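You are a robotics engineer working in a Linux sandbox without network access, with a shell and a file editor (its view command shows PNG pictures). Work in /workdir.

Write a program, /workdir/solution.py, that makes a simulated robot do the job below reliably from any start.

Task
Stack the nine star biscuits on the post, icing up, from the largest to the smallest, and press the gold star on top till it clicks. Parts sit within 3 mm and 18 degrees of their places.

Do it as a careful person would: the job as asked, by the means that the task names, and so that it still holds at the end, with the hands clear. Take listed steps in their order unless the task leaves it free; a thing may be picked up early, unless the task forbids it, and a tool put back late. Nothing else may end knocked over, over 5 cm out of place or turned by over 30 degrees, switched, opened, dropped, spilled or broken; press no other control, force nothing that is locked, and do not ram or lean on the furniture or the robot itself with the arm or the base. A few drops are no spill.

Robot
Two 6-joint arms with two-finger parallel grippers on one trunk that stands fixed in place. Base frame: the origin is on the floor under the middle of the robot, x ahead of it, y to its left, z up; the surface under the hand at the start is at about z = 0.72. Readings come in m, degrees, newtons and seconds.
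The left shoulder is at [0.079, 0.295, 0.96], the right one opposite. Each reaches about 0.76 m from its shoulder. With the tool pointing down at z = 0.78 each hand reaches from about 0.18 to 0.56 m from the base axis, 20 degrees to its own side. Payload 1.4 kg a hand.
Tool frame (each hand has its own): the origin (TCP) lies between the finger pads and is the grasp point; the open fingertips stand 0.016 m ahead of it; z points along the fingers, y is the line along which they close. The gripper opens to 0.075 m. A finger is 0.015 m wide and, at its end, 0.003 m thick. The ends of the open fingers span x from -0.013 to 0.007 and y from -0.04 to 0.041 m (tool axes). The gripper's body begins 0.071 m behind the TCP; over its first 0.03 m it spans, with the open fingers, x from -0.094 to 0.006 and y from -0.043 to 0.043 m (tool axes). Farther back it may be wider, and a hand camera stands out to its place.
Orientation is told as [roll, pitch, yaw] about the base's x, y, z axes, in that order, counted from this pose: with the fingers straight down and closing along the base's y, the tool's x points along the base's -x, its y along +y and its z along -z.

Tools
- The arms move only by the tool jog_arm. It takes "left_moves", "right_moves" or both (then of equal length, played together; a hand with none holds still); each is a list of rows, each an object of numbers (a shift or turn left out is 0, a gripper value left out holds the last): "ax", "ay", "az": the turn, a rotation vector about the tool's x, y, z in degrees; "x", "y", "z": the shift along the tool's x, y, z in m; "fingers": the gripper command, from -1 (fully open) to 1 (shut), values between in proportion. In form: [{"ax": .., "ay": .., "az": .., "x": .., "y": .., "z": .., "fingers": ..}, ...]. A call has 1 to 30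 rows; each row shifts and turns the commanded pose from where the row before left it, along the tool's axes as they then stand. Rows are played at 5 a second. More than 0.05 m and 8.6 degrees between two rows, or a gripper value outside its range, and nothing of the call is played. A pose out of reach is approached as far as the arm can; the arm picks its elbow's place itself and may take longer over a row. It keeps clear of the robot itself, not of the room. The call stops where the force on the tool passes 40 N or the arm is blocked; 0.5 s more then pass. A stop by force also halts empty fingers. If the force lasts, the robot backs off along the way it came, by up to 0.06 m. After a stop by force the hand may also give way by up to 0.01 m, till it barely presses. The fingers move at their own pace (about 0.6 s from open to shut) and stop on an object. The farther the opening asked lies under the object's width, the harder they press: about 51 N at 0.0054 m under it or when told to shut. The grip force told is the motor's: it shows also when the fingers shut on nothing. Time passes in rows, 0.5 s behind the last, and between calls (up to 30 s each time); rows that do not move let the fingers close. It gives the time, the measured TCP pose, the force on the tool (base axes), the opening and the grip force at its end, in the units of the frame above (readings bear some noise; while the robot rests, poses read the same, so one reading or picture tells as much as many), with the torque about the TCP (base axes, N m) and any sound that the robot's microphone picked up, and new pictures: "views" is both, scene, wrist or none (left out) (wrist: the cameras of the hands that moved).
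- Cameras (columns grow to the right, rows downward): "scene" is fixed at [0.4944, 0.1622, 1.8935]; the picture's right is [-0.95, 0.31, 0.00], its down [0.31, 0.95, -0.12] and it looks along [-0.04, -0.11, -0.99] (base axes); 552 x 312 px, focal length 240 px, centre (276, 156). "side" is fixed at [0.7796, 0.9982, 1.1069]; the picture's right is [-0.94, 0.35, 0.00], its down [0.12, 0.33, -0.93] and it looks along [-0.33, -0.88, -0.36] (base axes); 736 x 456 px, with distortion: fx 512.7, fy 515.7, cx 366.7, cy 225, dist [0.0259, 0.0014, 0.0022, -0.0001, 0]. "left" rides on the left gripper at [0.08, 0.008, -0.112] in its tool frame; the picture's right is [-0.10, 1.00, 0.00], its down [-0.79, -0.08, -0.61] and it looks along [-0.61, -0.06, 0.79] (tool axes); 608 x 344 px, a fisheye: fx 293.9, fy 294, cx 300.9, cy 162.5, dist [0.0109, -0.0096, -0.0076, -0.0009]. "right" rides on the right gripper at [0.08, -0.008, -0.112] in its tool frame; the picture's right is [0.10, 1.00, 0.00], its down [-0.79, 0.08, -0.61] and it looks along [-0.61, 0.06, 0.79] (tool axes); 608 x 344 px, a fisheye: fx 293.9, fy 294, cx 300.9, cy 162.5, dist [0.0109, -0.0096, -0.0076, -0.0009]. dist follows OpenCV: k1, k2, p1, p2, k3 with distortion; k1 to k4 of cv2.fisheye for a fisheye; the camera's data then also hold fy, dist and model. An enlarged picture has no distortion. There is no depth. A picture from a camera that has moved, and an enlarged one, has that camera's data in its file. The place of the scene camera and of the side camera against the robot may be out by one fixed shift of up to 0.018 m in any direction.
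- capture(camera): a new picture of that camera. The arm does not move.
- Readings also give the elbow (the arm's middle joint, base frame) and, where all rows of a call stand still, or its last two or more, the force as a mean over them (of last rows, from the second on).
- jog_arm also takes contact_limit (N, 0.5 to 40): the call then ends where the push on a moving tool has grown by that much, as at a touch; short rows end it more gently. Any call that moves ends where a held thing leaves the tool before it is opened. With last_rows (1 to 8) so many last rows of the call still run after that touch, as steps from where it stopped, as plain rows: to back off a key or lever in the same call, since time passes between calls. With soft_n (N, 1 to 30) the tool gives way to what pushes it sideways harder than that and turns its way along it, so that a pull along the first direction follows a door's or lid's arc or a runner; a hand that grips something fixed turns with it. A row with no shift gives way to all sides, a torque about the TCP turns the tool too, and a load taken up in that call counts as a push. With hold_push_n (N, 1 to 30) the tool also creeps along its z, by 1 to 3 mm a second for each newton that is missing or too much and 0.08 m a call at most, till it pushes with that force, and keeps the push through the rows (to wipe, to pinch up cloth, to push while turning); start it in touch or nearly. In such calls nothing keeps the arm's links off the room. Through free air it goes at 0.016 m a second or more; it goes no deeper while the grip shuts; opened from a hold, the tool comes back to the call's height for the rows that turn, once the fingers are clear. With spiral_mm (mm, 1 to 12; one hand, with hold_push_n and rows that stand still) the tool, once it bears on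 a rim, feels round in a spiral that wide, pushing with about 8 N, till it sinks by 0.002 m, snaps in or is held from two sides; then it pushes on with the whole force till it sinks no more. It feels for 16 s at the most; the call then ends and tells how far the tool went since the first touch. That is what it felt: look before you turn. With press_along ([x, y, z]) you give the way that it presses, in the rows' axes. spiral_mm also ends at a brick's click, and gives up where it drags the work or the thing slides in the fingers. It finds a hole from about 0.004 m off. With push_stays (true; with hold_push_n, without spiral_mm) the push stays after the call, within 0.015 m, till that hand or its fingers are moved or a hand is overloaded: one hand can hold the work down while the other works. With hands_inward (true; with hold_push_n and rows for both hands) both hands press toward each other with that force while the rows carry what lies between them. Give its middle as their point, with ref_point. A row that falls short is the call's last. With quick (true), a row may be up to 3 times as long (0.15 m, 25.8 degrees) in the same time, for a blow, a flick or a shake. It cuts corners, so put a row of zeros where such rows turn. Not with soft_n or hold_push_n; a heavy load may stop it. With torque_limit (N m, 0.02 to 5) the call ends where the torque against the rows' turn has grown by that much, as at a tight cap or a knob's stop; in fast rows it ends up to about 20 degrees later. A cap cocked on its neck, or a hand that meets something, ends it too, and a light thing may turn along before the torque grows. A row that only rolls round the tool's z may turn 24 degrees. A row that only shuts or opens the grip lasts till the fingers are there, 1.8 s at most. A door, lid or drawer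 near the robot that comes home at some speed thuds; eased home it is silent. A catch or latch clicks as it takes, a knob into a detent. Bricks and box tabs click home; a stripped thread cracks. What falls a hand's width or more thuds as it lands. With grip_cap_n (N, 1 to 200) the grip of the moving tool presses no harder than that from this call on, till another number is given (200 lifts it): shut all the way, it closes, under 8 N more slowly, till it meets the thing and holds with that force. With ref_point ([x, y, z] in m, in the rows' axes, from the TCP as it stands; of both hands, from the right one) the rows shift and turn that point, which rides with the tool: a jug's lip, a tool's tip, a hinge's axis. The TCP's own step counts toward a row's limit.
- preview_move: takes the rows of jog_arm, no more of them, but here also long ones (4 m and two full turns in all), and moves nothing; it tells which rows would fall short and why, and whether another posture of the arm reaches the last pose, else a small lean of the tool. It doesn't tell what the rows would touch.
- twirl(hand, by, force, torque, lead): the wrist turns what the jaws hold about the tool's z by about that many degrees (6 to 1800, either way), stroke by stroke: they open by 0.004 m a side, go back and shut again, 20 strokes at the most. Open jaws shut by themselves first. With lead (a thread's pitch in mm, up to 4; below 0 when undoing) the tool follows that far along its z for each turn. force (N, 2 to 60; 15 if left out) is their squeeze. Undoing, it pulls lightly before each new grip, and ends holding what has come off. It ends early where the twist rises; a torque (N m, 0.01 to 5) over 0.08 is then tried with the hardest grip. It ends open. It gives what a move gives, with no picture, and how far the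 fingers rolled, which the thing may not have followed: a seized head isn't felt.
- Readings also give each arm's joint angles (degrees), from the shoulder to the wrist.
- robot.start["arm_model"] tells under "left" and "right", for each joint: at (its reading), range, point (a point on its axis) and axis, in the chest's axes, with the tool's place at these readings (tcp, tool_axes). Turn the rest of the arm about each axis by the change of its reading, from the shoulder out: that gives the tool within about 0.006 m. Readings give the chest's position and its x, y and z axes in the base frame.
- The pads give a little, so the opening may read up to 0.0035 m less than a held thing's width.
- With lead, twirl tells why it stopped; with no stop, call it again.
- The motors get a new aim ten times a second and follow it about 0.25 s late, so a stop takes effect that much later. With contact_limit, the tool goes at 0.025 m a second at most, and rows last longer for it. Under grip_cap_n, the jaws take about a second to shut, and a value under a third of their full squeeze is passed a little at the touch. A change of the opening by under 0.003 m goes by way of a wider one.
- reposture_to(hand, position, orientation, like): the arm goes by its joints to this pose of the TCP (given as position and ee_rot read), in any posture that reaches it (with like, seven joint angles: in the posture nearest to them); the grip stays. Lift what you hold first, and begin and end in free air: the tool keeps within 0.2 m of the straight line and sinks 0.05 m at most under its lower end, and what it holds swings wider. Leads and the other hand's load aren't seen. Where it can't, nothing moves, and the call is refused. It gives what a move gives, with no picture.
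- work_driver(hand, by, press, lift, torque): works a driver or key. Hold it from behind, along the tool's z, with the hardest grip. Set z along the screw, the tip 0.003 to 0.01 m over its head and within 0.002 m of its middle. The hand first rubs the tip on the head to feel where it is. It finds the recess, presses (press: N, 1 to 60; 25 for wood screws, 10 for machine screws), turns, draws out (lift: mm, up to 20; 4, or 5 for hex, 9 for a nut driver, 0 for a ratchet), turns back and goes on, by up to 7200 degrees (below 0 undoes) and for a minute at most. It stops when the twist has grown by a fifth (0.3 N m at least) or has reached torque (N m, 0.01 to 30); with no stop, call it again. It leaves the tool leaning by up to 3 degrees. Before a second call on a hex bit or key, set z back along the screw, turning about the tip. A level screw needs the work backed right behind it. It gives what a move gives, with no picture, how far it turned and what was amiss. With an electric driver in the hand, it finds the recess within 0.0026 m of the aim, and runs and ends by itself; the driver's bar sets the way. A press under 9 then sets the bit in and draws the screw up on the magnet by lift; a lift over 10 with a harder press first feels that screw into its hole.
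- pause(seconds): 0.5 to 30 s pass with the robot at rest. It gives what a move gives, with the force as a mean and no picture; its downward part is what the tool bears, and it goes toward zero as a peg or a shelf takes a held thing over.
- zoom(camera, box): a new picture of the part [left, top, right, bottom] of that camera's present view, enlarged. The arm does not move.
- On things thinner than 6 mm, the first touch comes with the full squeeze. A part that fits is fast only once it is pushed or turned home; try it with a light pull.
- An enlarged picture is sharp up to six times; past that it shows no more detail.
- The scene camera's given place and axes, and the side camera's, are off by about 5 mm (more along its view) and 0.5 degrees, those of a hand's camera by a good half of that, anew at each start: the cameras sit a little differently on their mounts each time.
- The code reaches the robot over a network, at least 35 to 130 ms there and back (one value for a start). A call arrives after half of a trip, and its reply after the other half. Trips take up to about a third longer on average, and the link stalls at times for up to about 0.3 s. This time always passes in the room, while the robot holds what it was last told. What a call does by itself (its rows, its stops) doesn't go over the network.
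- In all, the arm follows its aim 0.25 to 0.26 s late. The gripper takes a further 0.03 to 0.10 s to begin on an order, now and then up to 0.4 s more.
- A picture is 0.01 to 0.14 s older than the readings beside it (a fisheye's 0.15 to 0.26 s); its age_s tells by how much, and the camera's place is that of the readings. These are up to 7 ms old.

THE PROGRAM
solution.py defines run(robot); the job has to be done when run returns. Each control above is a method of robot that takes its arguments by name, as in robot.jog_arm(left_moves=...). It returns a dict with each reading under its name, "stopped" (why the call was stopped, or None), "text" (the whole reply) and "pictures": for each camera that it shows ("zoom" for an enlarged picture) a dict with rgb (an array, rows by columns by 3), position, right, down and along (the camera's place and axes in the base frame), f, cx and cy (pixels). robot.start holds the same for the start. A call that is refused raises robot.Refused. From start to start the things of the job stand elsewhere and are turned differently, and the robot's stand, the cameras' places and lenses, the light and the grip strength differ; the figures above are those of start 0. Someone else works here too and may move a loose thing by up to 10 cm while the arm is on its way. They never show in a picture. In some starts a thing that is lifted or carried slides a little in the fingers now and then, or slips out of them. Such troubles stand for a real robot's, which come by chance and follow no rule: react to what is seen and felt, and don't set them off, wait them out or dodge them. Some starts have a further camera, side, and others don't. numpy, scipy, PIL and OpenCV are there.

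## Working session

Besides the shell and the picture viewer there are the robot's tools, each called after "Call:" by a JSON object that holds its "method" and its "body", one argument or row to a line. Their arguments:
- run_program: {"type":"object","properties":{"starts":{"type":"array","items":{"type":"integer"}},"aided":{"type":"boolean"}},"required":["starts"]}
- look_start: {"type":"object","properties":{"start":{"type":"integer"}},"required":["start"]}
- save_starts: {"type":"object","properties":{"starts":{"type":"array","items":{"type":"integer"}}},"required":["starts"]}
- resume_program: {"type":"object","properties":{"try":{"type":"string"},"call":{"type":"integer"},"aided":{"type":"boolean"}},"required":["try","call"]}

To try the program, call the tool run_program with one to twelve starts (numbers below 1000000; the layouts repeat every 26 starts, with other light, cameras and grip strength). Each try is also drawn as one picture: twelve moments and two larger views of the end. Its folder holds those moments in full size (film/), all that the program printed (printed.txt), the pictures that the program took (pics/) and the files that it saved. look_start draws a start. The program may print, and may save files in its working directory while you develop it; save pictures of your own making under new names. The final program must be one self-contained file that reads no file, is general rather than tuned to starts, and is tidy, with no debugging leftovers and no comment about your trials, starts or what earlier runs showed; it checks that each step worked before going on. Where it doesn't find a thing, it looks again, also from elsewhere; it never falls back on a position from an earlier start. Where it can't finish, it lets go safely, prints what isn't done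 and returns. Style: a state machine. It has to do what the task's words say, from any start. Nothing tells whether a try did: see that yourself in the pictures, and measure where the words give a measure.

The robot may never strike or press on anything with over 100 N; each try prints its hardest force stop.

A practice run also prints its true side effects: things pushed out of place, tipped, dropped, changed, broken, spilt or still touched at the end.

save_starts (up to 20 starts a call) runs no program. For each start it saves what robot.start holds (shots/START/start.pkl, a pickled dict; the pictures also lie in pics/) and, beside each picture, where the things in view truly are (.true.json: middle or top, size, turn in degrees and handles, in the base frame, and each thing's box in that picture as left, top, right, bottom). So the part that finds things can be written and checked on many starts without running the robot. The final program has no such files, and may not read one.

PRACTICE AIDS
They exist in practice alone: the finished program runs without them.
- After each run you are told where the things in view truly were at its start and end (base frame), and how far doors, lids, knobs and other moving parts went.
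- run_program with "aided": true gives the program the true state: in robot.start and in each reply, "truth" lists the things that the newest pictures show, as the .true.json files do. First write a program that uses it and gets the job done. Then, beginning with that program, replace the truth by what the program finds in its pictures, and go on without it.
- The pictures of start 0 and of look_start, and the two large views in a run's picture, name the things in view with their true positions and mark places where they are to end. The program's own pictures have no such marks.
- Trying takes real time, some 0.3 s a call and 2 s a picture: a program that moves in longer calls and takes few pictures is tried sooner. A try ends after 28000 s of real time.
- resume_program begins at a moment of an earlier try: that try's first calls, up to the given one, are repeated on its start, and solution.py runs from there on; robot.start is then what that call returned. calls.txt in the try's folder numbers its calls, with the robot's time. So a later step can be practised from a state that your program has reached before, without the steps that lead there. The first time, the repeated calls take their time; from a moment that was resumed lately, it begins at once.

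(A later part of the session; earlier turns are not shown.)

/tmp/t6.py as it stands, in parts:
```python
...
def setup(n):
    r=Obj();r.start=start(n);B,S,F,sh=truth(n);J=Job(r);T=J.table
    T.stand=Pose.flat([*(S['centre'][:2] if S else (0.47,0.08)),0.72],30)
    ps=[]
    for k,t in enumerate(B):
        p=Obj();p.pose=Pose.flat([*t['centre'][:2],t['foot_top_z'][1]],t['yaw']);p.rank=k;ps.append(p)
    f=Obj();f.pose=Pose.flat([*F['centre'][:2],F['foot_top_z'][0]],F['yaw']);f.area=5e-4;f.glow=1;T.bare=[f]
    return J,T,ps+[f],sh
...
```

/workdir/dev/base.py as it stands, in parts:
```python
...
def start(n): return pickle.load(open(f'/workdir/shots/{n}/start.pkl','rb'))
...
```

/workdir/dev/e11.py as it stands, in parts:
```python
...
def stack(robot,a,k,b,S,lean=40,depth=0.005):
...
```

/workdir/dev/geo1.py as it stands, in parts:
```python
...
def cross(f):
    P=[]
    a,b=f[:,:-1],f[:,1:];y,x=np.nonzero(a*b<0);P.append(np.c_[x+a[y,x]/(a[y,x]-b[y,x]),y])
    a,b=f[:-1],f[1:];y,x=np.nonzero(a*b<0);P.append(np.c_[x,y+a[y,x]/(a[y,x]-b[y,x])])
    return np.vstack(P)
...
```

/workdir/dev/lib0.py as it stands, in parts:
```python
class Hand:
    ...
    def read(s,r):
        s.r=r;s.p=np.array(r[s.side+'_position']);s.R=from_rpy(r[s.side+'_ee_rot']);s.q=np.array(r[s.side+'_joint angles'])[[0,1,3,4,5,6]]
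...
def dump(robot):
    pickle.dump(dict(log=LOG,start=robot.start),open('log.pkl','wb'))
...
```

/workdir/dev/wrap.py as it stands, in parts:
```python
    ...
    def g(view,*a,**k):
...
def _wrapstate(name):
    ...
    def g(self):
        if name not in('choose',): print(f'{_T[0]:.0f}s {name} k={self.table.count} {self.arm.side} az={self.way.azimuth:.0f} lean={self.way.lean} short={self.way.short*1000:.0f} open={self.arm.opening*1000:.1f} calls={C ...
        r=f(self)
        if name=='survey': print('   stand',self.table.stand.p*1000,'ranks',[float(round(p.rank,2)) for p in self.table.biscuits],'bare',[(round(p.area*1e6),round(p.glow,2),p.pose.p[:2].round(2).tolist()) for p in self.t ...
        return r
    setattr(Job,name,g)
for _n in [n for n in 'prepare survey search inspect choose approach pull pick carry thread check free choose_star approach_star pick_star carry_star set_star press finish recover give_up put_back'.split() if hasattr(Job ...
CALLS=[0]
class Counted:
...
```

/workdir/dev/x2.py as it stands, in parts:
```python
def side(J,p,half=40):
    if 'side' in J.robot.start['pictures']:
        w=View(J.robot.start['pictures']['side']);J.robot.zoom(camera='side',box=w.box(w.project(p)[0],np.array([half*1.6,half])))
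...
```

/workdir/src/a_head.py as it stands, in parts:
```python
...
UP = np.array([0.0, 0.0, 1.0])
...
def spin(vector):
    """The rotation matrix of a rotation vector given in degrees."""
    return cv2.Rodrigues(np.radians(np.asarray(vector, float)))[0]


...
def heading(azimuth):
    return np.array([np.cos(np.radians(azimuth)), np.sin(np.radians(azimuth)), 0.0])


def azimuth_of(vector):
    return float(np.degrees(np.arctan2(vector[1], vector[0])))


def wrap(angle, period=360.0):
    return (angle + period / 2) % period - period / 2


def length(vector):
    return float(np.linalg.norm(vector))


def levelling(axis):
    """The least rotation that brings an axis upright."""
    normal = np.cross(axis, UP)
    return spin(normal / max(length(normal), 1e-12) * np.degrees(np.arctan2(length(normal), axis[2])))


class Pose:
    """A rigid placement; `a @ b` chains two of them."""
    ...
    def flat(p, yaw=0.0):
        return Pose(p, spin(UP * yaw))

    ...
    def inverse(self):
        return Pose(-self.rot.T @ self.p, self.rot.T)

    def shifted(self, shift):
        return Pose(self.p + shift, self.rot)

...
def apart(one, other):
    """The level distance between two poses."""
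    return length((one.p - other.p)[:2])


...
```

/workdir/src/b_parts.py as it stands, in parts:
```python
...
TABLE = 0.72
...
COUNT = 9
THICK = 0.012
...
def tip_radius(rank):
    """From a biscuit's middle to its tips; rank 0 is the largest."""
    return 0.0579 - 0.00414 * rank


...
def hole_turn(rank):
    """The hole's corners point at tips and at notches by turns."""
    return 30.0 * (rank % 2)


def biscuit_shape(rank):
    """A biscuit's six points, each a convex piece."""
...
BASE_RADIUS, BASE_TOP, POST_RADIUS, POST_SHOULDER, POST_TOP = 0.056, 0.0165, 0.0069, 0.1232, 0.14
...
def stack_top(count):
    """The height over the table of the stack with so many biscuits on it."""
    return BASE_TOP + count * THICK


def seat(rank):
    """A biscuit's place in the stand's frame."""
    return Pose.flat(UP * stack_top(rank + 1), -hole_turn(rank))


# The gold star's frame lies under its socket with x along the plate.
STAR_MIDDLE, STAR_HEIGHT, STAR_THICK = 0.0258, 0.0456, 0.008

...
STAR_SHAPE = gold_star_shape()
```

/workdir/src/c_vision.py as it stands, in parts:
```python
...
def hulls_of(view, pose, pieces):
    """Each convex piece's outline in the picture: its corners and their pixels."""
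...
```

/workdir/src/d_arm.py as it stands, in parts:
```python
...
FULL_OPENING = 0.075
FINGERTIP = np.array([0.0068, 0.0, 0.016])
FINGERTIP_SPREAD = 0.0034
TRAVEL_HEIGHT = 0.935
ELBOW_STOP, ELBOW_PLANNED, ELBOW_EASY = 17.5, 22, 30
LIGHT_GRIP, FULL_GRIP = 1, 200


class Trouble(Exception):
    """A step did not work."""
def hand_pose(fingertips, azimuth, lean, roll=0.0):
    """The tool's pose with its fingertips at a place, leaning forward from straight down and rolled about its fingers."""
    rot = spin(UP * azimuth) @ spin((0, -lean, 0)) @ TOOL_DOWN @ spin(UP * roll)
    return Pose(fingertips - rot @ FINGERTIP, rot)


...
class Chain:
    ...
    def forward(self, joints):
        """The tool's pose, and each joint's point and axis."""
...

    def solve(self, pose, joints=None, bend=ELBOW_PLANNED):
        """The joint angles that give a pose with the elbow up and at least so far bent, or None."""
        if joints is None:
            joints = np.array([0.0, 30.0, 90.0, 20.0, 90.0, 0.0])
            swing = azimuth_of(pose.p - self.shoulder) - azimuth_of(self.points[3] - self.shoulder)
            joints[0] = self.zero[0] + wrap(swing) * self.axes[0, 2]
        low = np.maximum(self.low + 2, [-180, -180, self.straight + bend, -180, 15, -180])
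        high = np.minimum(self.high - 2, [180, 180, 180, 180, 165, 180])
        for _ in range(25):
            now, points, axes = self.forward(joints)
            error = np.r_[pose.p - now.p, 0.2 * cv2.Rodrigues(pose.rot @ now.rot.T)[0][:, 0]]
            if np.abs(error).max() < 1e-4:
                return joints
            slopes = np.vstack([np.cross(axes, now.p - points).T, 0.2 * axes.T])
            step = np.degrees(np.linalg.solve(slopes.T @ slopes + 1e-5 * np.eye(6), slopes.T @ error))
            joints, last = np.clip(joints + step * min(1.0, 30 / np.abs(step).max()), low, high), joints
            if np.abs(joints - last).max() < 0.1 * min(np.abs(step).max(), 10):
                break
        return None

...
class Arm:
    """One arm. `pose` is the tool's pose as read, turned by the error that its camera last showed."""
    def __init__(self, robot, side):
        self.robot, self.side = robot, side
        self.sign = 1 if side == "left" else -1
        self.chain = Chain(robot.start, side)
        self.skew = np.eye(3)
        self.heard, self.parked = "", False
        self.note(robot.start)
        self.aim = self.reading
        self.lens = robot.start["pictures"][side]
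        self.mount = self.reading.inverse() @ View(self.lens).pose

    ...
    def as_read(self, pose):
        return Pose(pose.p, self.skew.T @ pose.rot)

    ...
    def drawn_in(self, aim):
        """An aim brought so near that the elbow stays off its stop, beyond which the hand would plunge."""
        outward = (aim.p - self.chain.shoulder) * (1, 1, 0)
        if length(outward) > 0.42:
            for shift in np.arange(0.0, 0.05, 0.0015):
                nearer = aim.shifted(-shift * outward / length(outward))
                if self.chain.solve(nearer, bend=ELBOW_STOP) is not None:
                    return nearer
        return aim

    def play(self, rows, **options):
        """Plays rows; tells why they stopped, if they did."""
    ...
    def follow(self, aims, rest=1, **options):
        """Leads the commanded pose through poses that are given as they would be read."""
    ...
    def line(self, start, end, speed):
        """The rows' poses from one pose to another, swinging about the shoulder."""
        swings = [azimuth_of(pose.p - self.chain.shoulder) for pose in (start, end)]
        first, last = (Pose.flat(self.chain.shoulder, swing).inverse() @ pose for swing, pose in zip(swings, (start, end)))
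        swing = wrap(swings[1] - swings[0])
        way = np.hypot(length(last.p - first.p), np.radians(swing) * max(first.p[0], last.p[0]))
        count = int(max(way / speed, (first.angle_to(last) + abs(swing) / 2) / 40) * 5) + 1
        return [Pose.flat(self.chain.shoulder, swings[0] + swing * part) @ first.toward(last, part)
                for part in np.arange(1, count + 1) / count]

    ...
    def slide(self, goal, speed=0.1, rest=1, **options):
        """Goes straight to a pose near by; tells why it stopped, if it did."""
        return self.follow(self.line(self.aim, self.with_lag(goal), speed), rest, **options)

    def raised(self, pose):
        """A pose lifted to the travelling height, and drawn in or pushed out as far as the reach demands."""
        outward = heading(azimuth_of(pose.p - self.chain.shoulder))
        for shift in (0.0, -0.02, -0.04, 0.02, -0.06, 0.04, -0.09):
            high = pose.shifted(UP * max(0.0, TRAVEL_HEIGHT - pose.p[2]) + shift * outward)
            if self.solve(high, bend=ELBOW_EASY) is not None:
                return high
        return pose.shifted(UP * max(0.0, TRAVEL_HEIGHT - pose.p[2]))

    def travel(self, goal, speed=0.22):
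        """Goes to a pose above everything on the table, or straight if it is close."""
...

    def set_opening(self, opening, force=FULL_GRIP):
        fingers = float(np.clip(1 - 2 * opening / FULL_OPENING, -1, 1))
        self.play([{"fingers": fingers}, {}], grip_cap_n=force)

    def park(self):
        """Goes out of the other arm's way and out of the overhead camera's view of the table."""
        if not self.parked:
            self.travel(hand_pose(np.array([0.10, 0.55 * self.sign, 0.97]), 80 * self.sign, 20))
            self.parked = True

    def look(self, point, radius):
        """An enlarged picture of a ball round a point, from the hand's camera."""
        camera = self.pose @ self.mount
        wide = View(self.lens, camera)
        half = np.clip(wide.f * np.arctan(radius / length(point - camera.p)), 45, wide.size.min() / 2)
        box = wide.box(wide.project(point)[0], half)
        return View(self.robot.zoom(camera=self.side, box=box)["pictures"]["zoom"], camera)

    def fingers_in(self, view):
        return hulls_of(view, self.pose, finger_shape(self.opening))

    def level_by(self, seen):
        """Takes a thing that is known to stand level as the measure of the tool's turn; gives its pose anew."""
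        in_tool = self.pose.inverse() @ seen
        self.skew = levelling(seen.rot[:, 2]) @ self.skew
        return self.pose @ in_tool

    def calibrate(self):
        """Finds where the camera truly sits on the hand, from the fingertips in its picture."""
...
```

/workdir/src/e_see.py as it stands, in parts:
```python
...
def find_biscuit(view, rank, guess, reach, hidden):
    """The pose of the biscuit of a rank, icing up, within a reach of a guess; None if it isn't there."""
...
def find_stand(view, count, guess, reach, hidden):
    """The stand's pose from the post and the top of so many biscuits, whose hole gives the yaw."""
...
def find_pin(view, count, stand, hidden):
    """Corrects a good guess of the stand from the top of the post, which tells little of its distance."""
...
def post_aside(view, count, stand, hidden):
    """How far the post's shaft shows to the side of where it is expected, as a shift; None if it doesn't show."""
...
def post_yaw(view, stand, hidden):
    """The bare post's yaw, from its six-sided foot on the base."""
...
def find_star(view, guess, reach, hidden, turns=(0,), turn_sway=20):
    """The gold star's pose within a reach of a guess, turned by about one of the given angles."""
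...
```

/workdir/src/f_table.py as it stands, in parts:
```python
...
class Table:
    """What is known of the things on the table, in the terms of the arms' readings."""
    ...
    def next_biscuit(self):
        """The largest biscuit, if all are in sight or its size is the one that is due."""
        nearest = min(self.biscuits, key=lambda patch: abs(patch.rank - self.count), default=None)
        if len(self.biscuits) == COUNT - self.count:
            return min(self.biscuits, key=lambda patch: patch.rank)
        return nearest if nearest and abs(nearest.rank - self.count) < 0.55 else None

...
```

```bash
cd /workdir; cat > src/g_grips.py <<'E'


# ---------------------------------------------------------------- ways to take a part

HOLE_DEPTH, HOLE_SPREAD = 0.005, 0.0105
HOOK_DEPTH, EASY_REACH = 0.002, 0.675
STAR_OPENING = 0.045

# The hand comes along an azimuth and leans forward. For a far part it also rolls, which lifts its
# camera off the table, and stops short of the part's middle.
Way = namedtuple("Way", "arm azimuth lean roll short", defaults=(0.0, 0.0))


def in_hole(biscuit, way):
    """The hand with its shut fingertips in a biscuit's hole."""
    twice = np.radians(2 * way.lean)
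    back, down = 0.0012 + HOLE_DEPTH * np.cos(twice), HOLE_DEPTH * np.sin(twice)
    return hand_pose(biscuit.p - back * heading(way.azimuth) - down * UP, way.azimuth, way.lean)


def hooked(biscuit, way):
    """The rolled hand with the lowest corner of its shut fingertips in a biscuit's hole."""
    pose = hand_pose(biscuit.p - way.short * heading(way.azimuth) - HOOK_DEPTH * UP, way.azimuth, way.lean, way.roll)
    return pose.shifted(pose.rot[:, 1] * np.sign(pose.rot[2, 1]) * FINGERTIP_SPREAD)


def on_star(star, way):
    """The hand with its pads at the gold star's plate, clear of the socket."""
    rot = hand_pose(np.zeros(3), way.azimuth, way.lean, way.roll).rot
    return Pose(star.p + UP * (0.032 + 0.15 * way.short) - way.short * heading(way.azimuth) - 0.006 * rot[:, 2], rot)


def overlooking(part, way):
    return before(hand_pose(part.p, way.azimuth, way.lean), way, way.short, 0.075)


def before(pose, way, back=0.02, rise=0.05):
    """Where the hand stops to look before it goes on to a pose."""
    return pose.shifted(UP * rise - back * heading(way.azimuth))


def cheapest(offers, cost_of):
    """Of (cost, way) pairs, the way that costs least with a further cost added; None if none will do."""
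    least, best = np.inf, None
    for cost, way in sorted(offers, key=lambda offer: offer[0]):
        if cost < least and (cost := cost + cost_of(way)) < least:
            least, best = cost, way
    return best


def way_to_post(table, arm, lean):
    """The cost and the way of bringing a biscuit to the post along one of the post's corners."""
    stand = table.stand
    nearest = stand.yaw + 60 * np.floor((arm.bearing(stand) - stand.yaw) / 60)
    ways = [Way(arm, azimuth, lean) for azimuth in (nearest, nearest + 60)]
    costs = [table.cost(arm, [in_hole(Pose(stand(UP * (POST_TOP + z))), way) for z in (0.06, 0.025)], stand.p[2]) for way in ways]
    return min(costs), ways[int(np.argmin(costs))]


def way_to_look(table, part, arms):
    """The best way to look at a part from above."""
    offers = [(((lean - 36) / 15) ** 2 + abs(aside) / 100 + 5 * back, Way(arm, arm.bearing(part.pose) + aside, lean, short=back))
              for arm, lean, aside, back in itertools.product(arms, (36, 46, 54), (0, -35, 35), (0.03, 0.06, 0.09))]
    return cheapest(offers, lambda way: table.cost(way.arm, [overlooking(part.pose, way)], TABLE))


def way_to_biscuit(table, part, arms, busy):
    """The best way to take the next biscuit by its hole, along one of the hole's corners."""
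    biscuit, offers = part.pose, []
    corner = biscuit.yaw + hole_turn(table.count)
    for arm, lean in itertools.product(arms, (30, 36, 42, 48, 52)):
        if arm.distance(biscuit) < 0.72:
            fixed = way_to_post(table, arm, lean)[0] + ((lean - 41) / 10) ** 2 + 0.3 * (arm is not busy)
            nearest = arm.bearing(biscuit) + wrap(corner - arm.bearing(biscuit), 60)
            offers += [(fixed + (askew / 14) ** 2, Way(arm, nearest + 60 * sixth + askew, lean))
                       for askew, sixth in itertools.product((0, -10, 10, -20, 20), (0, -1, 1))]
    return cheapest(offers, lambda way: table.cost(
        way.arm, [in_hole(biscuit, way), before(in_hole(biscuit, way), way)], biscuit.p[2] - THICK, part))


def way_to_hook(table, part, arm):
    """The best way to hook a far biscuit's hole and draw it nearer."""
    biscuit = part.pose
    offers = [(((lean - 50) / 8) ** 2 + abs(roll) / 100 + 400 * short + abs(aside) / 20,
               Way(arm, arm.bearing(biscuit) + aside, lean, roll, short))
              for lean, roll, short, aside in itertools.product(range(50, 67, 2), (-45, 45, -60, 60, -72, 72), (0, 0.003), (0, -15, 15))]

    def cost_of(way):
        hook = hooked(biscuit, way)
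        poses = [hook, before(hook, way, 0.0, 0.03), before(hook, way, pull_length(biscuit, arm), 0.0)]
        return table.cost(arm, poses, biscuit.p[2] - THICK, part)
    return cheapest(offers, cost_of)


def pull_length(biscuit, arm):
    return max(0.02, arm.distance(biscuit) - EASY_REACH)


def way_to_star(table, part, arms, busy):
    """The best way to take the gold star by its flat sides; closing fingers turn it to suit them."""
    star, offers = part.pose, []
    for arm, lean in itertools.product(arms, (24, 32, 40, 48, 54, 58, 62, 66)):
        if arm.distance(star) < 0.77:
            at_post = Way(arm, arm.bearing(table.stand), lean)
            fixed = table.cost(arm, [on_star(Pose(table.stand(UP * z)), at_post) for z in (0.125, 0.16)], table.stand.p[2])
            fixed += ((lean - 32) / 15) ** 2 + 0.3 * (arm is not busy)
            stretches = itertools.product((0, -30, 30, -45, 45), (0.0, 0.008, 0.014)) if lean > 50 else [(0, 0.0)]
            for (roll, short), aside in itertools.product(stretches, range(-30, 31, 10) if lean > 50 else range(-100, 101, 10)):
                way = Way(arm, arm.bearing(star) + aside, lean, roll, short)
                askew = np.degrees(np.arccos(min(1.0, abs(on_star(star, way).rot[:, 1] @ star.rot[:, 1]))))
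                if askew < 65:
                    offers.append((fixed + (askew / 25) ** 2 + 200 * short + abs(roll) / 30, way))
    return cheapest(offers, lambda way: table.cost(
        way.arm, [on_star(star, way), before(on_star(star, way), way, 0.03, 0.04)], star.p[2], part))
E
python3 - <<'E'
def sub(f,a,b,n=1):
    s=open(f).read();assert s.count(a)>=1,(f,a);open(f,'w').write(s.replace(a,b) if n==0 else s.replace(a,b,n))
f='/workdir/src/d_arm.py'
sub(f,'LIGHT_GRIP, FULL_GRIP = 1, 200\n','')
sub(f,'''    def set_opening(self, opening, force=FULL_GRIP):
        fingers = float(np.clip(1 - 2 * opening / FULL_OPENING, -1, 1))
        self.play([{"fingers": fingers}, {}], grip_cap_n=force)''','''    def set_opening(self, opening):
        self.play([{"fingers": float(np.clip(1 - 2 * opening / FULL_OPENING, -1, 1))}, {}])''')
sub(f,'''    def solve(self, pose, joints=None, bend=ELBOW_PLANNED):
        return self.chain''','''    def bearing(self, pose):
        return azimuth_of(pose.p - self.chain.shoulder)

    def distance(self, pose):
        return length((pose.p - self.chain.shoulder)[:2])

    def solve(self, pose, joints=None, bend=ELBOW_PLANNED):
        return self.chain''')
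sub(f,'''        outward = (aim.p - self.chain.shoulder) * (1, 1, 0)
        if length(outward) > 0.42:
            for shift in np.arange(0.0, 0.05, 0.0015):
                nearer = aim.shifted(-shift * outward / length(outward))
''','''        if self.distance(aim) > 0.42:
            for shift in np.arange(0.0, 0.05, 0.0015):
                nearer = aim.shifted(-shift * heading(self.bearing(aim)))
''')
sub(f,'[azimuth_of(pose.p - self.chain.shoulder) for pose in (start, end)]','[self.bearing(pose) for pose in (start, end)]')
sub(f,'heading(azimuth_of(pose.p - self.chain.shoulder))','heading(self.bearing(pose))')
sub(f,'''        self.skew = np.eye(3)
''','''        self.skew, self.floor = np.eye(3), TABLE + 0.008
''')
sub(f,'''    def level_by(self, seen):
        """Takes a thing that is known to stand level as the measure of the tool's turn; gives its pose anew."""
        in_tool = self.pose.inverse() @ seen
        self.skew = levelling(seen.rot[:, 2]) @ self.skew
        return self.pose @ in_tool''','''    def level_by(self, seen, height=0.0):
        """Takes a thing that stands level at a height over the table as the measure of the readings; gives its pose anew."""
        in_tool = self.pose.inverse() @ seen
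        self.skew = levelling(seen.rot[:, 2]) @ self.skew
        self.floor = (self.pose @ in_tool).p[2] - height
        return self.pose @ in_tool''')
E
cat > src/h_job.py <<'E'


# ---------------------------------------------------------------- the job

SETBACKS = 14


class Job:
    """The state machine: each state does one step, checks it and gives the next state."""

    def __init__(self, robot):
        self.robot, self.table = robot, Table()
        self.arms = [Arm(robot, side) for side in ("left", "right")]
        self.way = Way(self.arms[0], 0.0, 0.0)
        self.part, self.held = None, None

    @property
    def arm(self):
        return self.way.arm

    @property
    def at_star(self):
        return self.table.count == COUNT

    @property
    def name(self):
        return "the gold star" if self.at_star else f"biscuit {self.table.count + 1}"

    def run(self):
        state, setbacks = self.prepare, 0
        while state:
            try:
                state = state()
            except (Trouble, self.robot.Refused) as trouble:
                setbacks += 1
                print(f"{state.__name__}: {trouble}")
                state = self.survey if setbacks < SETBACKS else None

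    def take(self, way):
        """Gives the table to the arm of a way."""
        if way is None:
            raise Trouble(f"{self.name} is out of reach")
        for arm in self.arms:
            if arm is not way.arm:
                arm.park()
        self.way = way

    # Finding one's way

    def prepare(self):
        for arm in self.arms:
            for reach, lean in ((0.5, 55), (0.42, 30), (0.56, 62)):
                arm.travel(hand_pose(np.array([reach, 0.3 * arm.sign, 0.95]), 0, lean))
                if arm.calibrate():
                    break
            arm.park()
        return self.survey

    def survey(self):
        for arm in self.arms:
            arm.park()
        self.table.survey(self.robot)
        if self.table.stand is None:
            raise Trouble("the stand is not in sight")
        return self.inspect

    def lookout(self):
        """The hand's pose from which its camera sees the top of the stack and the post."""
        azimuth, lean = self.way.azimuth, self.way.lean
        camera = (hand_pose(np.zeros(3), 0, lean) @ self.arm.mount).p
        height = POST_TOP + (0.055 if self.at_star else 0.04)
        radius = tip_radius(max(self.table.count - 1, 0))
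        away = (height + camera[2] - stack_top(self.table.count)) * np.tan(np.radians(lean + 7)) + 0.8 * radius
        back = np.clip(away + camera[0], 0.04, 0.16)
        return hand_pose(self.table.stand.p + UP * height - back * heading(azimuth), azimuth, lean)

    def look_at_stand(self):
        return self.arm.look(self.table.stand(UP * 0.1), 0.15)

    def inspect(self):
        """Looks at the stand from near by."""
        table = self.table
        arm = min(self.arms, key=lambda arm: arm.distance(table.stand))
        self.take(Way(arm, arm.bearing(table.stand), 30))
        arm.travel(self.lookout())
        view = self.look_at_stand()
        stand = find_stand(view, table.count, table.stand, 0.05, arm.fingers_in(view))
        if stand is None:
            raise Trouble("the stand is not where it was seen")
        table.stand = arm.level_by(stand)
        if table.count == 0:
            view = arm.look(table.stand(UP * 0.03), 0.03)
            yaw = post_yaw(view, table.stand, arm.fingers_in(view))
            if yaw is not None:
                table.stand = Pose.flat(table.stand.p, yaw)
        return self.choose

    def choose(self):
        """Turns to the next part."""
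        table = self.table
        self.part = table.star() if self.at_star else table.next_biscuit()
        if self.part is None:
            raise Trouble(f"{self.name} is not in sight")
        way = None if self.at_star else way_to_biscuit(table, self.part, self.arms, self.arm)
        self.take(way or way_to_look(table, self.part, self.arms))
        self.part.pose.p[2] = self.arm.floor + (0.0 if self.at_star else THICK)
        return self.approach if way else self.scout

    def scout(self):
        """Looks from near by at a part for which the overhead camera shows no way."""
        self.arm.travel(overlooking(self.part.pose, self.way))
        if self.at_star:
            self.arm.set_opening(STAR_OPENING)
            self.see_star(0.04, range(0, 180, 30))
            return self.approach_star
        self.see_biscuit(0.04)
        way = way_to_biscuit(self.table, self.part, [self.arm], self.arm)
        self.way = way or self.way
        return self.approach if way else self.pull

    # The biscuits

    def see_biscuit(self, reach):
        rank = self.table.count
        view = self.arm.look(self.part.pose.p, tip_radius(rank) + reach + 0.005)
        seen = find_biscuit(view, rank, self.part.pose, reach, self.arm.fingers_in(view))
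        if seen is None:
            raise Trouble(f"{self.name} is not where it was seen")
        self.part.pose = self.arm.level_by(seen, THICK)

    def approach(self):
        arm, expected = self.arm, self.part.pose
        arm.travel(before(in_hole(expected, self.way), self.way))
        self.see_biscuit(0.04)
        way = way_to_biscuit(self.table, self.part, [arm], arm)
        if way is None or abs(way.azimuth - self.way.azimuth) > 25 or apart(expected, self.part.pose) > 0.03:
            return self.choose
        self.way = way
        return self.pick

    def pull(self):
        """Hooks a far biscuit's hole with a fingertip and draws it within reach."""
        arm = self.arm
        self.take(way := way_to_hook(self.table, self.part, arm))
        arm.set_opening(0.0)
        arm.travel(before(hooked(self.part.pose, way), way, 0.02, 0.055))
        self.see_biscuit(0.02)
        self.take(way := way_to_hook(self.table, self.part, arm))
        arm.reach(before(hooked(self.part.pose, way), way, 0.0, 0.022), 0.06, 0.003, 3)
        self.see_biscuit(0.01)
        hook, distance = hooked(self.part.pose, way), pull_length(self.part.pose, arm)
        arm.reach(hook, 0.03, 0.0012, 6)
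        self.trace(hook)
        for part in np.linspace(0, 1, 6)[1:]:
            arm.slide(before(hook, way, part * distance, -0.001), 0.03)
            self.trace(hook)
        self.part.pose = self.part.pose.shifted((arm.pose.p - hook.p) * (1, 1, 0))
        arm.reach(before(arm.pose, way, 0.01, 0.05), 0.08, 0.01, 2)
        self.see_biscuit(0.04)
        return self.choose

    def pick(self):
        """Puts the shut fingertips in the hole and spreads them, which spares the brittle points."""
        arm, way = self.arm, self.way
        arm.set_opening(0.0)
        arm.reach(before(in_hole(self.part.pose, way), way, 0.0, 0.016 + max(0, way.lean - 44) * 0.0015), 0.1, 0.003, 1)
        self.see_biscuit(0.01)
        grip = in_hole(self.part.pose, way)
        arm.reach(grip, 0.03, 0.001, 4)
        arm.set_opening(HOLE_SPREAD)
        if not self.holding():
            self.let_go()
            raise Trouble(f"the fingertips missed the hole of {self.name}")
        self.held = grip.inverse() @ Pose.flat(self.part.pose.p - UP * 0.001, way.azimuth + hole_turn(self.table.count))
        arm.slide(before(arm.pose, way, 0.005, 0.025), 0.06, 0)
        return self.carry

    def holding(self):
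        """Whether the fingers' opening is that of the grip on the part."""
        return 0.003 < self.arm.opening < 0.011 if self.at_star else 0.004 < self.arm.opening < HOLE_SPREAD - 0.0018

    def let_go(self):
        arm, self.held = self.arm, None
        arm.set_opening(STAR_OPENING if self.at_star else 0.002)
        if 0.004 < arm.opening < 0.008:
            arm.set_opening(0.008)

    def hand_for(self, height):
        """The hand's pose that holds the biscuit level over the post, turned to suit it."""
        turned = (hand_pose(np.zeros(3), self.way.azimuth, self.way.lean) @ self.held).yaw
        yaw = turned + wrap((self.table.stand @ seat(self.table.count)).yaw - turned, 60)
        return Pose.flat(self.table.stand.p + UP * height, yaw) @ self.held.inverse()

    def see_held(self, view):
        """Finds how the biscuit sits on the fingers now; gives the outlines of both."""
        arm, rank = self.arm, self.table.count
        if not self.holding():
            raise Trouble(f"{self.name} slipped off the fingers")
        fingers = arm.fingers_in(view)
        seen = find_biscuit(view, rank, arm.pose @ self.held, 0.0, fingers)
        if seen is not None:
            self.held = arm.pose.inverse() @ seen
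        return fingers + hulls_of(view, arm.pose @ self.held, biscuit_shape(rank))

    def carry(self):
        arm, table = self.arm, self.table
        self.way = way_to_post(table, arm, self.way.lean)[1]
        arm.travel(self.lookout(), 0.16)
        view = self.look_at_stand()
        stand = find_stand(view, table.count, table.stand, 0.05, self.see_held(view))
        if stand is None:
            raise Trouble("the stand is not where it was seen")
        table.stand = arm.level_by(stand)
        return self.thread

    def thread(self):
        """Lowers the hole over the pin and lets the biscuit slide down the post."""
        arm, table = self.arm, self.table
        arm.slide(self.hand_for(POST_TOP + THICK + 0.01 + 0.6 * tip_radius(table.count)), rest=2)
        view = arm.look(table.stand(UP * (POST_TOP + 0.015)), 0.065)
        stand = find_pin(view, table.count, table.stand, self.see_held(view))
        if stand is None:
            raise Trouble("the pin is not under the biscuit")
        table.stand = Pose.flat(stand(UP * POST_TOP) - UP * POST_TOP, table.stand.yaw)
        for _ in range(4):
            arm.reach(self.hand_for(POST_TOP + THICK + 0.003), 0.06, 0.0012, 3)
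            view = arm.look(table.stand(UP * (POST_TOP - 0.005)), 0.06)
            aside = post_aside(view, table.count, table.stand, self.see_held(view))
            if aside is None:
                raise Trouble("the post is not under the biscuit")
            table.stand = table.stand.shifted(aside)
            if apart(arm.pose @ self.held, table.stand) < 0.0018:
                break
        if arm.reach(self.hand_for(POST_TOP + 0.0055), 0.025, 0.0012, 3) > 0.003 or not self.holding():
            raise Trouble("the hole did not go over the pin")
        self.let_go()
        return self.check

    def check(self):
        """Makes sure that the biscuit lies on the stack."""
        arm, table = self.arm, self.table
        arm.travel(self.lookout())
        view = self.look_at_stand()
        stand = find_stand(view, table.count + 1, table.stand, 0.015, arm.fingers_in(view))
        stand = stand and arm.level_by(stand)
        if stand is None or abs(stand.p[2] - table.stand.p[2]) > 0.006 or abs(wrap(stand.yaw - table.stand.yaw, 60)) > 24:
            raise Trouble(f"{self.name} does not lie on the stack")
        table.stand, table.count = stand, table.count + 1
        table.biscuits.remove(self.part)
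        return self.choose

    # The gold star

    def see_star(self, reach, turns=(0,)):
        view = self.arm.look(self.part.pose(UP * 0.022), 0.03 + reach)
        seen = find_star(view, self.part.pose, reach, self.arm.fingers_in(view), turns)
        if seen is None or seen.tilt > 15:
            raise Trouble("the gold star does not stand where it was seen")
        self.part.pose = self.arm.level_by(seen)

    def approach_star(self):
        self.take(way := way_to_star(self.table, self.part, self.arms, self.arm))
        self.arm.travel(before(on_star(self.part.pose, way), way, 0.03, 0.04))
        self.arm.set_opening(STAR_OPENING)
        self.see_star(0.03)
        return self.pick_star

    def pick_star(self):
        arm, way = self.arm, self.way
        arm.reach(before(on_star(self.part.pose, way), way, 0.005, 0.008), 0.08, 0.003, 1)
        self.see_star(0.0)
        arm.reach(on_star(self.part.pose, way), 0.04, 0.001, 8)
        arm.set_opening(0.012)
        arm.set_opening(0.0)
        if not self.holding():
            self.let_go()
            raise Trouble("the fingers did not take the gold star flat")
        self.held = arm.pose.inverse() @ Pose.flat(self.part.pose.p, way.azimuth)
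        arm.slide(before(arm.pose, way, 0.01, 0.03), 0.06, 0)
        return self.carry_star


def run(robot):
    Job(robot).run()
E
cat > /tmp/t5.py <<'E'
exec(open('/tmp/t6.py').read().split("if __name__")[0])
for n in map(int,sys.argv[1:]):
    J,T,ps,sh=setup(n);out=[];t0=time.time()
    for k in range(10):
        T.biscuits=ps[k:9];T.count=k;p=ps[k]
        w=(way_to_biscuit if k<9 else way_to_star)(T,p,J.arms,J.arms[1])
        if w is None and k<9: w=way_to_hook(T,p,min(J.arms,key=lambda a:a.distance(p.pose)))
        if w is None: out.append(f'{k}:XXXX');continue
        rel=wrap(w.azimuth-w.arm.bearing(p.pose))
        sk=wrap(w.azimuth-p.pose.yaw-(30 if w.short else hole_turn(k)),60) if k<9 else wrap(w.azimuth-p.pose.yaw,180)
        if k==9 or w.lean>48 or w.short or w.lean<36: out.append(f'{k}:{w.arm.side[0]} L{w.lean} roll{w.roll:.0f} rel{rel:.0f} sk{sk:.0f} sh{w.short*1000:.0f} |')
    print(n,' '.join(out),round(time.time()-t0,1),flush=True)
E
python3 /tmp/t5.py $(seq 0 12) > /tmp/o1 & python3 /tmp/t5.py $(seq 13 25) > /tmp/o2; wait; cat /tmp/o1 /tmp/o2
```

```text
0 9:r L40 roll0 rel-50 sk34 sh0 | 1.1
1 9:r L48 roll0 rel0 sk1 sh0 | 1.2
2 3:r L58 roll72 rel-15 sk10 sh0 | 9:r L32 roll0 rel-10 sk4 sh0 | 2.1
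3 9:r L48 roll0 rel10 sk2 sh0 | 1.3
4 9:r L32 roll0 rel0 sk2 sh0 | 0.9
5 9:r L62 roll30 rel-10 sk32 sh14 | 5.1
6 9:r L54 roll-30 rel20 sk-27 sh0 | 1.2
7 9:r L40 roll0 rel50 sk-20 sh0 | 0.8
8 9:l L32 roll0 rel-40 sk-1 sh0 | 0.8
9 9:r L58 roll0 rel10 sk-3 sh14 | 1.8
10 0:l L52 roll0 rel-0 sk0 sh0 | 6:l L52 roll-72 rel0 sk21 sh0 | 9:r L32 roll0 rel20 sk-6 sh0 | 1.5
11 9:r L40 roll0 rel-30 sk1 sh0 | 0.6
12 9:r L32 roll0 rel0 sk-5 sh0 | 0.9
13 9:r L48 roll0 rel-20 sk20 sh0 | 0.8
14 0:l L52 roll0 rel5 sk0 sh0 | 6:l L54 roll-72 rel0 sk6 sh0 | 9:r L32 roll0 rel0 sk-4 sh0 | 1.7
15 8:l L54 roll-72 rel0 sk0 sh0 | 9:r L40 roll0 rel20 sk-19 sh0 | 1.3
16 9:r L54 roll-30 rel30 sk-39 sh0 | 1.3
17 9:r L32 roll0 rel20 sk0 sh0 | 0.6
18 9:r L32 roll0 rel-40 sk5 sh0 | 0.8
19 6:l L58 roll60 rel0 sk1 sh0 | 9:r L32 roll0 rel-70 sk4 sh0 | 1.3
20 9:r L32 roll0 rel30 sk1 sh0 | 0.9
21 9:r L32 roll0 rel-10 sk3 sh0 | 1.4
22 9:r L32 roll0 rel30 sk-4 sh0 | 0.8
23 9:r L40 roll0 rel-30 sk24 sh0 | 0.7
24 9:r L32 roll0 rel-20 sk5 sh0 | 0.8
25 0:l L52 roll0 rel16 sk-10 sh0 | 9:r L32 roll0 rel-20 sk-2 sh0 | 1.3
```

```bash
cd /workdir; python3 - <<'E'
def sub(f,a,b,n=1):
    s=open(f).read();assert s.count(a)>=1,(f,a);open(f,'w').write(s.replace(a,b) if n==0 else s.replace(a,b,n))
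sub('src/a_head.py','''def levelling(axis):
    """The least rotation that brings an axis upright."""
    normal = np.cross(axis, UP)
    return spin(normal / max(length(normal), 1e-12) * np.degrees(np.arctan2(length(normal), axis[2])))
''','''def aligning(axis, other=UP):
    """The least rotation that brings an axis along another."""
    normal = np.cross(axis, other)
    return spin(normal / max(length(normal), 1e-12) * np.degrees(np.arctan2(length(normal), axis @ other)))
''')
sub('src/a_head.py','levelling(','aligning(',0);sub('src/d_arm.py','levelling(','aligning(',0)
sub('src/g_grips.py','''    rot = hand_pose(np.zeros(3), way.azimuth, way.lean, way.roll).rot
    return Pose(star.p + UP * (0.032 + 0.15 * way.short) - way.short * heading(way.azimuth) - 0.006 * rot[:, 2], rot)
''','''    rot = hand_pose(np.zeros(3), way.azimuth, way.lean, way.roll).rot
    along = heading(way.azimuth + wrap(star.yaw - way.azimuth, 180))
    return Pose(star.p + UP * (0.033 + 0.05 * way.short) - way.short * along - rot @ PAD, rot)


def between_pads(star, hand):
    """The gold star's pose in the tool's frame once the closing fingers have turned it flat."""
    star = hand.inverse() @ star
    across = np.array([0.0, np.sign(star.rot[1, 1]), 0.0])
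    flat = Pose(PAD, aligning(star.rot[:, 1], across)) @ star.shifted(-PAD)
    return Pose(flat.p * (1, 0, 1), flat.rot)
''')
sub('src/d_arm.py','FINGERTIP_SPREAD = 0.0034\n','FINGERTIP_SPREAD = 0.0034\nPAD = np.array([0.0, 0.0, 0.006])\n')
f='src/h_job.py'
sub(f,'''        self.held = arm.pose.inverse() @ Pose.flat(self.part.pose.p, way.azimuth)
        arm.slide(before(arm.pose, way, 0.01, 0.03), 0.06, 0)
        return self.carry_star
''','''        self.held = between_pads(self.part.pose, hand)
        arm.slide(before(arm.pose, way, 0.01, 0.03), 0.06, 0)
        return self.carry

    def crown(self):
        """Brings the gold star's socket right over the pin."""
        arm, table = self.arm, self.table
        arm.slide(self.hand_for(POST_TOP + 0.025), rest=2)
        for _ in range(5):
            view = arm.look(table.stand(UP * POST_TOP), 0.045)
            stand = find_stand(view, COUNT, table.stand, 0.01, self.see_held(view))
            if stand is None:
                raise Trouble("the pin is not under the gold star")
            table.stand = arm.level_by(stand @ Pose(UP * POST_TOP), POST_TOP) @ Pose(-UP * POST_TOP)
            if length((arm.pose @ self.held).p - table.stand(UP * (POST_TOP + 0.005))) < 0.005 and apart(arm.pose @ self.held, table.stand) < 0.0009:
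                break
            arm.reach(self.hand_for(POST_TOP + 0.005), 0.04, 0.0007, 4)
        return self.press

    def press(self):
        """Presses the gold star down in small steps till it clicks."""
        arm, table = self.arm, self.table
        arm.heard, lag = "", arm.aim.p[2] - arm.reading.p[2]
        while not any(sound in arm.heard for sound in ("snap", "click")):
            height = (arm.pose @ self.held).p[2] - table.stand.p[2]
            pressed = lag - (arm.aim.p[2] - arm.reading.p[2])
            if pressed > (0.025 if height > POST_TOP - 0.004 else 0.06) or height < STAR_SEAT - 0.012 or not self.holding():
                raise Trouble("the gold star did not click")
            if arm.slide(self.hand_for(height - 0.003), 0.03):
                raise Trouble("the gold star did not go over the pin")
        arm.slide(self.hand_for(STAR_SEAT - 0.003), 0.03)
        arm.follow([arm.as_read(arm.pose)], 2)
        self.let_go()
        return self.admire

    def admire(self):
        arm, table = self.arm, self.table
        arm.slide(before(arm.pose, self.way, 0.03, 0.03), 0.06, 2)
        for arm in self.arms:
            arm.park()
''')
sub(f,'''        arm.set_opening(0.012)
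        arm.set_opening(0.0)
''','''        hand = arm.pose
        arm.set_opening(0.012)
        arm.set_opening(0.0)
''')
sub(f,'''        """The hand's pose that holds the biscuit level over the post, turned to suit it."""
        turned = (hand_pose(np.zeros(3), self.way.azimuth, self.way.lean) @ self.held).yaw
        yaw = turned + wrap((self.table.stand @ seat(self.table.count)).yaw - turned, 60)
''','''        """The hand's pose that holds the part level on the post's axis, a biscuit with its hole turned to suit."""
        yaw = (hand_pose(np.zeros(3), self.way.azimuth, self.way.lean) @ self.held).yaw
        if not self.at_star:
            yaw += wrap((self.table.stand @ seat(self.table.count)).yaw - yaw, 60)
''')
sub(f,'''        """Finds how the biscuit sits on the fingers now; gives the outlines of both."""
        arm, rank = self.arm, self.table.count
        if not self.holding():
            raise Trouble(f"{self.name} slipped off the fingers")
        fingers = arm.fingers_in(view)
        seen = find_biscuit(view, rank, arm.pose @ self.held, 0.0, fingers)
        if seen is not None:
            self.held = arm.pose.inverse() @ seen
        return fingers + hulls_of(view, arm.pose @ self.held, biscuit_shape(rank))
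''','''        """Finds how the part sits in the hand now; gives the outlines of both."""
        arm, rank = self.arm, self.table.count
        if not self.holding():
            raise Trouble(f"{self.name} slipped from the fingers")
        fingers, guess = arm.fingers_in(view), arm.pose @ self.held
        seen = find_star(view, guess, 0.0, fingers, turn_sway=0.3) if self.at_star else find_biscuit(view, rank, guess, 0.0, fingers)
        if seen is not None:
            self.held = arm.pose.inverse() @ seen
        return fingers + hulls_of(view, arm.pose @ self.held, STAR_SHAPE if self.at_star else biscuit_shape(rank))
''')
sub(f,'''        self.way = way_to_post(table, arm, self.way.lean)[1]
''','''        lean = self.way.lean
        self.way = Way(arm, arm.bearing(table.stand), lean) if self.at_star else way_to_post(table, arm, lean)[1]
''')
sub(f,'''        return self.thread
''','''        return self.crown if self.at_star else self.thread
''')
sub('src/b_parts.py','STAR_MIDDLE, STAR_HEIGHT, STAR_THICK = 0.0258, 0.0456, 0.008','STAR_MIDDLE, STAR_HEIGHT, STAR_THICK, STAR_SEAT = 0.0258, 0.0456, 0.008, 0.128')
sub('dev/wrap.py',"short={self.way.short*1000:.0f}","r{self.way.roll:.0f} s{self.way.short*1000:.0f}")
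sub('dev/wrap.py',"'prepare survey search","'prepare scout crown admire relocate survey search")
sub('dev/wrap.py',"def run(robot):\n    Job(Counted(robot)).run();print('end',_T[0],CALLS[0])","""MOVES=[];_fo=Arm.follow
def _fo2(self,aims,rest=1,**o):
    r=_fo(self,aims,rest,**o);MOVES.append((self.side,_T[0],self.aim.p,self.aim.rot,self.reading.p,self.reading.rot,self.joints,self.force,rest,len(aims)));return r
Arm.follow=_fo2
def _trace(J,g):
    a=J.arm;print('     at',spin(-UP*J.way.azimuth)@(a.pose.p-g.p)*1000,'lag',spin(-UP*J.way.azimuth)@(a.aim.p-a.reading.p)*1000,'F',a.force,a.joints[1:4])
Job.trace=_trace
def run(robot):
    try: Job(Counted(robot)).run();print('end',_T[0],CALLS[0])
    finally: pickle.dump((MOVES,{k:v for k,v in robot.start.items() if k!='pictures'}),open('moves.pkl','wb'))""")
E
cat > dev/x4.py <<'E'
def ramp(J,arm,pose):
    arm.travel(pose);c=arm.chain;q0=c.solve(arm.reading,arm.joints.copy(),2);print('ramp',len(MOVES),q0)
    for s in list(np.arange(0.5,3.1,0.5))+list(np.arange(2.5,-3.6,-0.5))+list(np.arange(-3,1.1,0.5)):
        arm.follow([c.forward(q0+s*np.array([0.5,1,1,1,1,1]))[0]])
    print('end ramp',len(MOVES))
_choose=Job.choose
def choose(J):
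    T=J.table
    if getattr(J,'done',0):
        print('way now',way_to_biscuit(T,J.part,J.arms,J.arm));return None
    J.done=1;D=lambda p:min(a.distance(p.pose) for a in J.arms)
    ranks=sorted(T.biscuits,key=lambda p:p.rank);far=max(ranks,key=D)
    if D(T.star())>D(far): T.count=9;T.biscuits=[p for p in T.biscuits];return _choose(J)
    a=J.arm;ramp(J,a,hand_pose(a.chain.shoulder*(1,1,0)+[0.62 if a.sign>0 else 0.4,0,0.95],0,42))
    T.count=ranks.index(far);T.biscuits=ranks[T.count:];r=_choose(J)
    if r==J.approach: J.take(way_to_look(T,J.part,J.arms));return J.scout
    return r
Job.choose=choose
def carry(J):
    a=J.arm;T=J.table;J.way=Way(a,a.bearing(T.stand),J.way.lean);a.travel(J.lookout(),0.16);view=J.look_at_stand();h=J.held;J.see_held(view)
    T.stand=a.level_by(find_stand(view,0,T.stand,0.05,a.fingers_in(view)));print('held',J.held.p*1000,(a.pose@J.held).tilt)
    a.slide(J.hand_for(POST_TOP+0.025),rest=2)
    for i in range(5):
        view=a.look(T.stand(UP*(POST_TOP+0.003)),0.045);s=find_pin(view,0,T.stand,J.see_held(view))
        T.stand=Pose.flat(s(UP*POST_TOP)-UP*POST_TOP,T.stand.yaw);e=(a.pose@J.held).p-T.stand(UP*POST_TOP);print('   off',e*1000)
        if i and length(e[:2])<0.001: break
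        a.reach(J.hand_for(POST_TOP+0.005),0.03,0.0007,4)
    return J.press
Job.carry=carry
SETBACKS=1
E
dev/build.sh dev/wrap.py dev/x4.py
```

```text
(no output)
```

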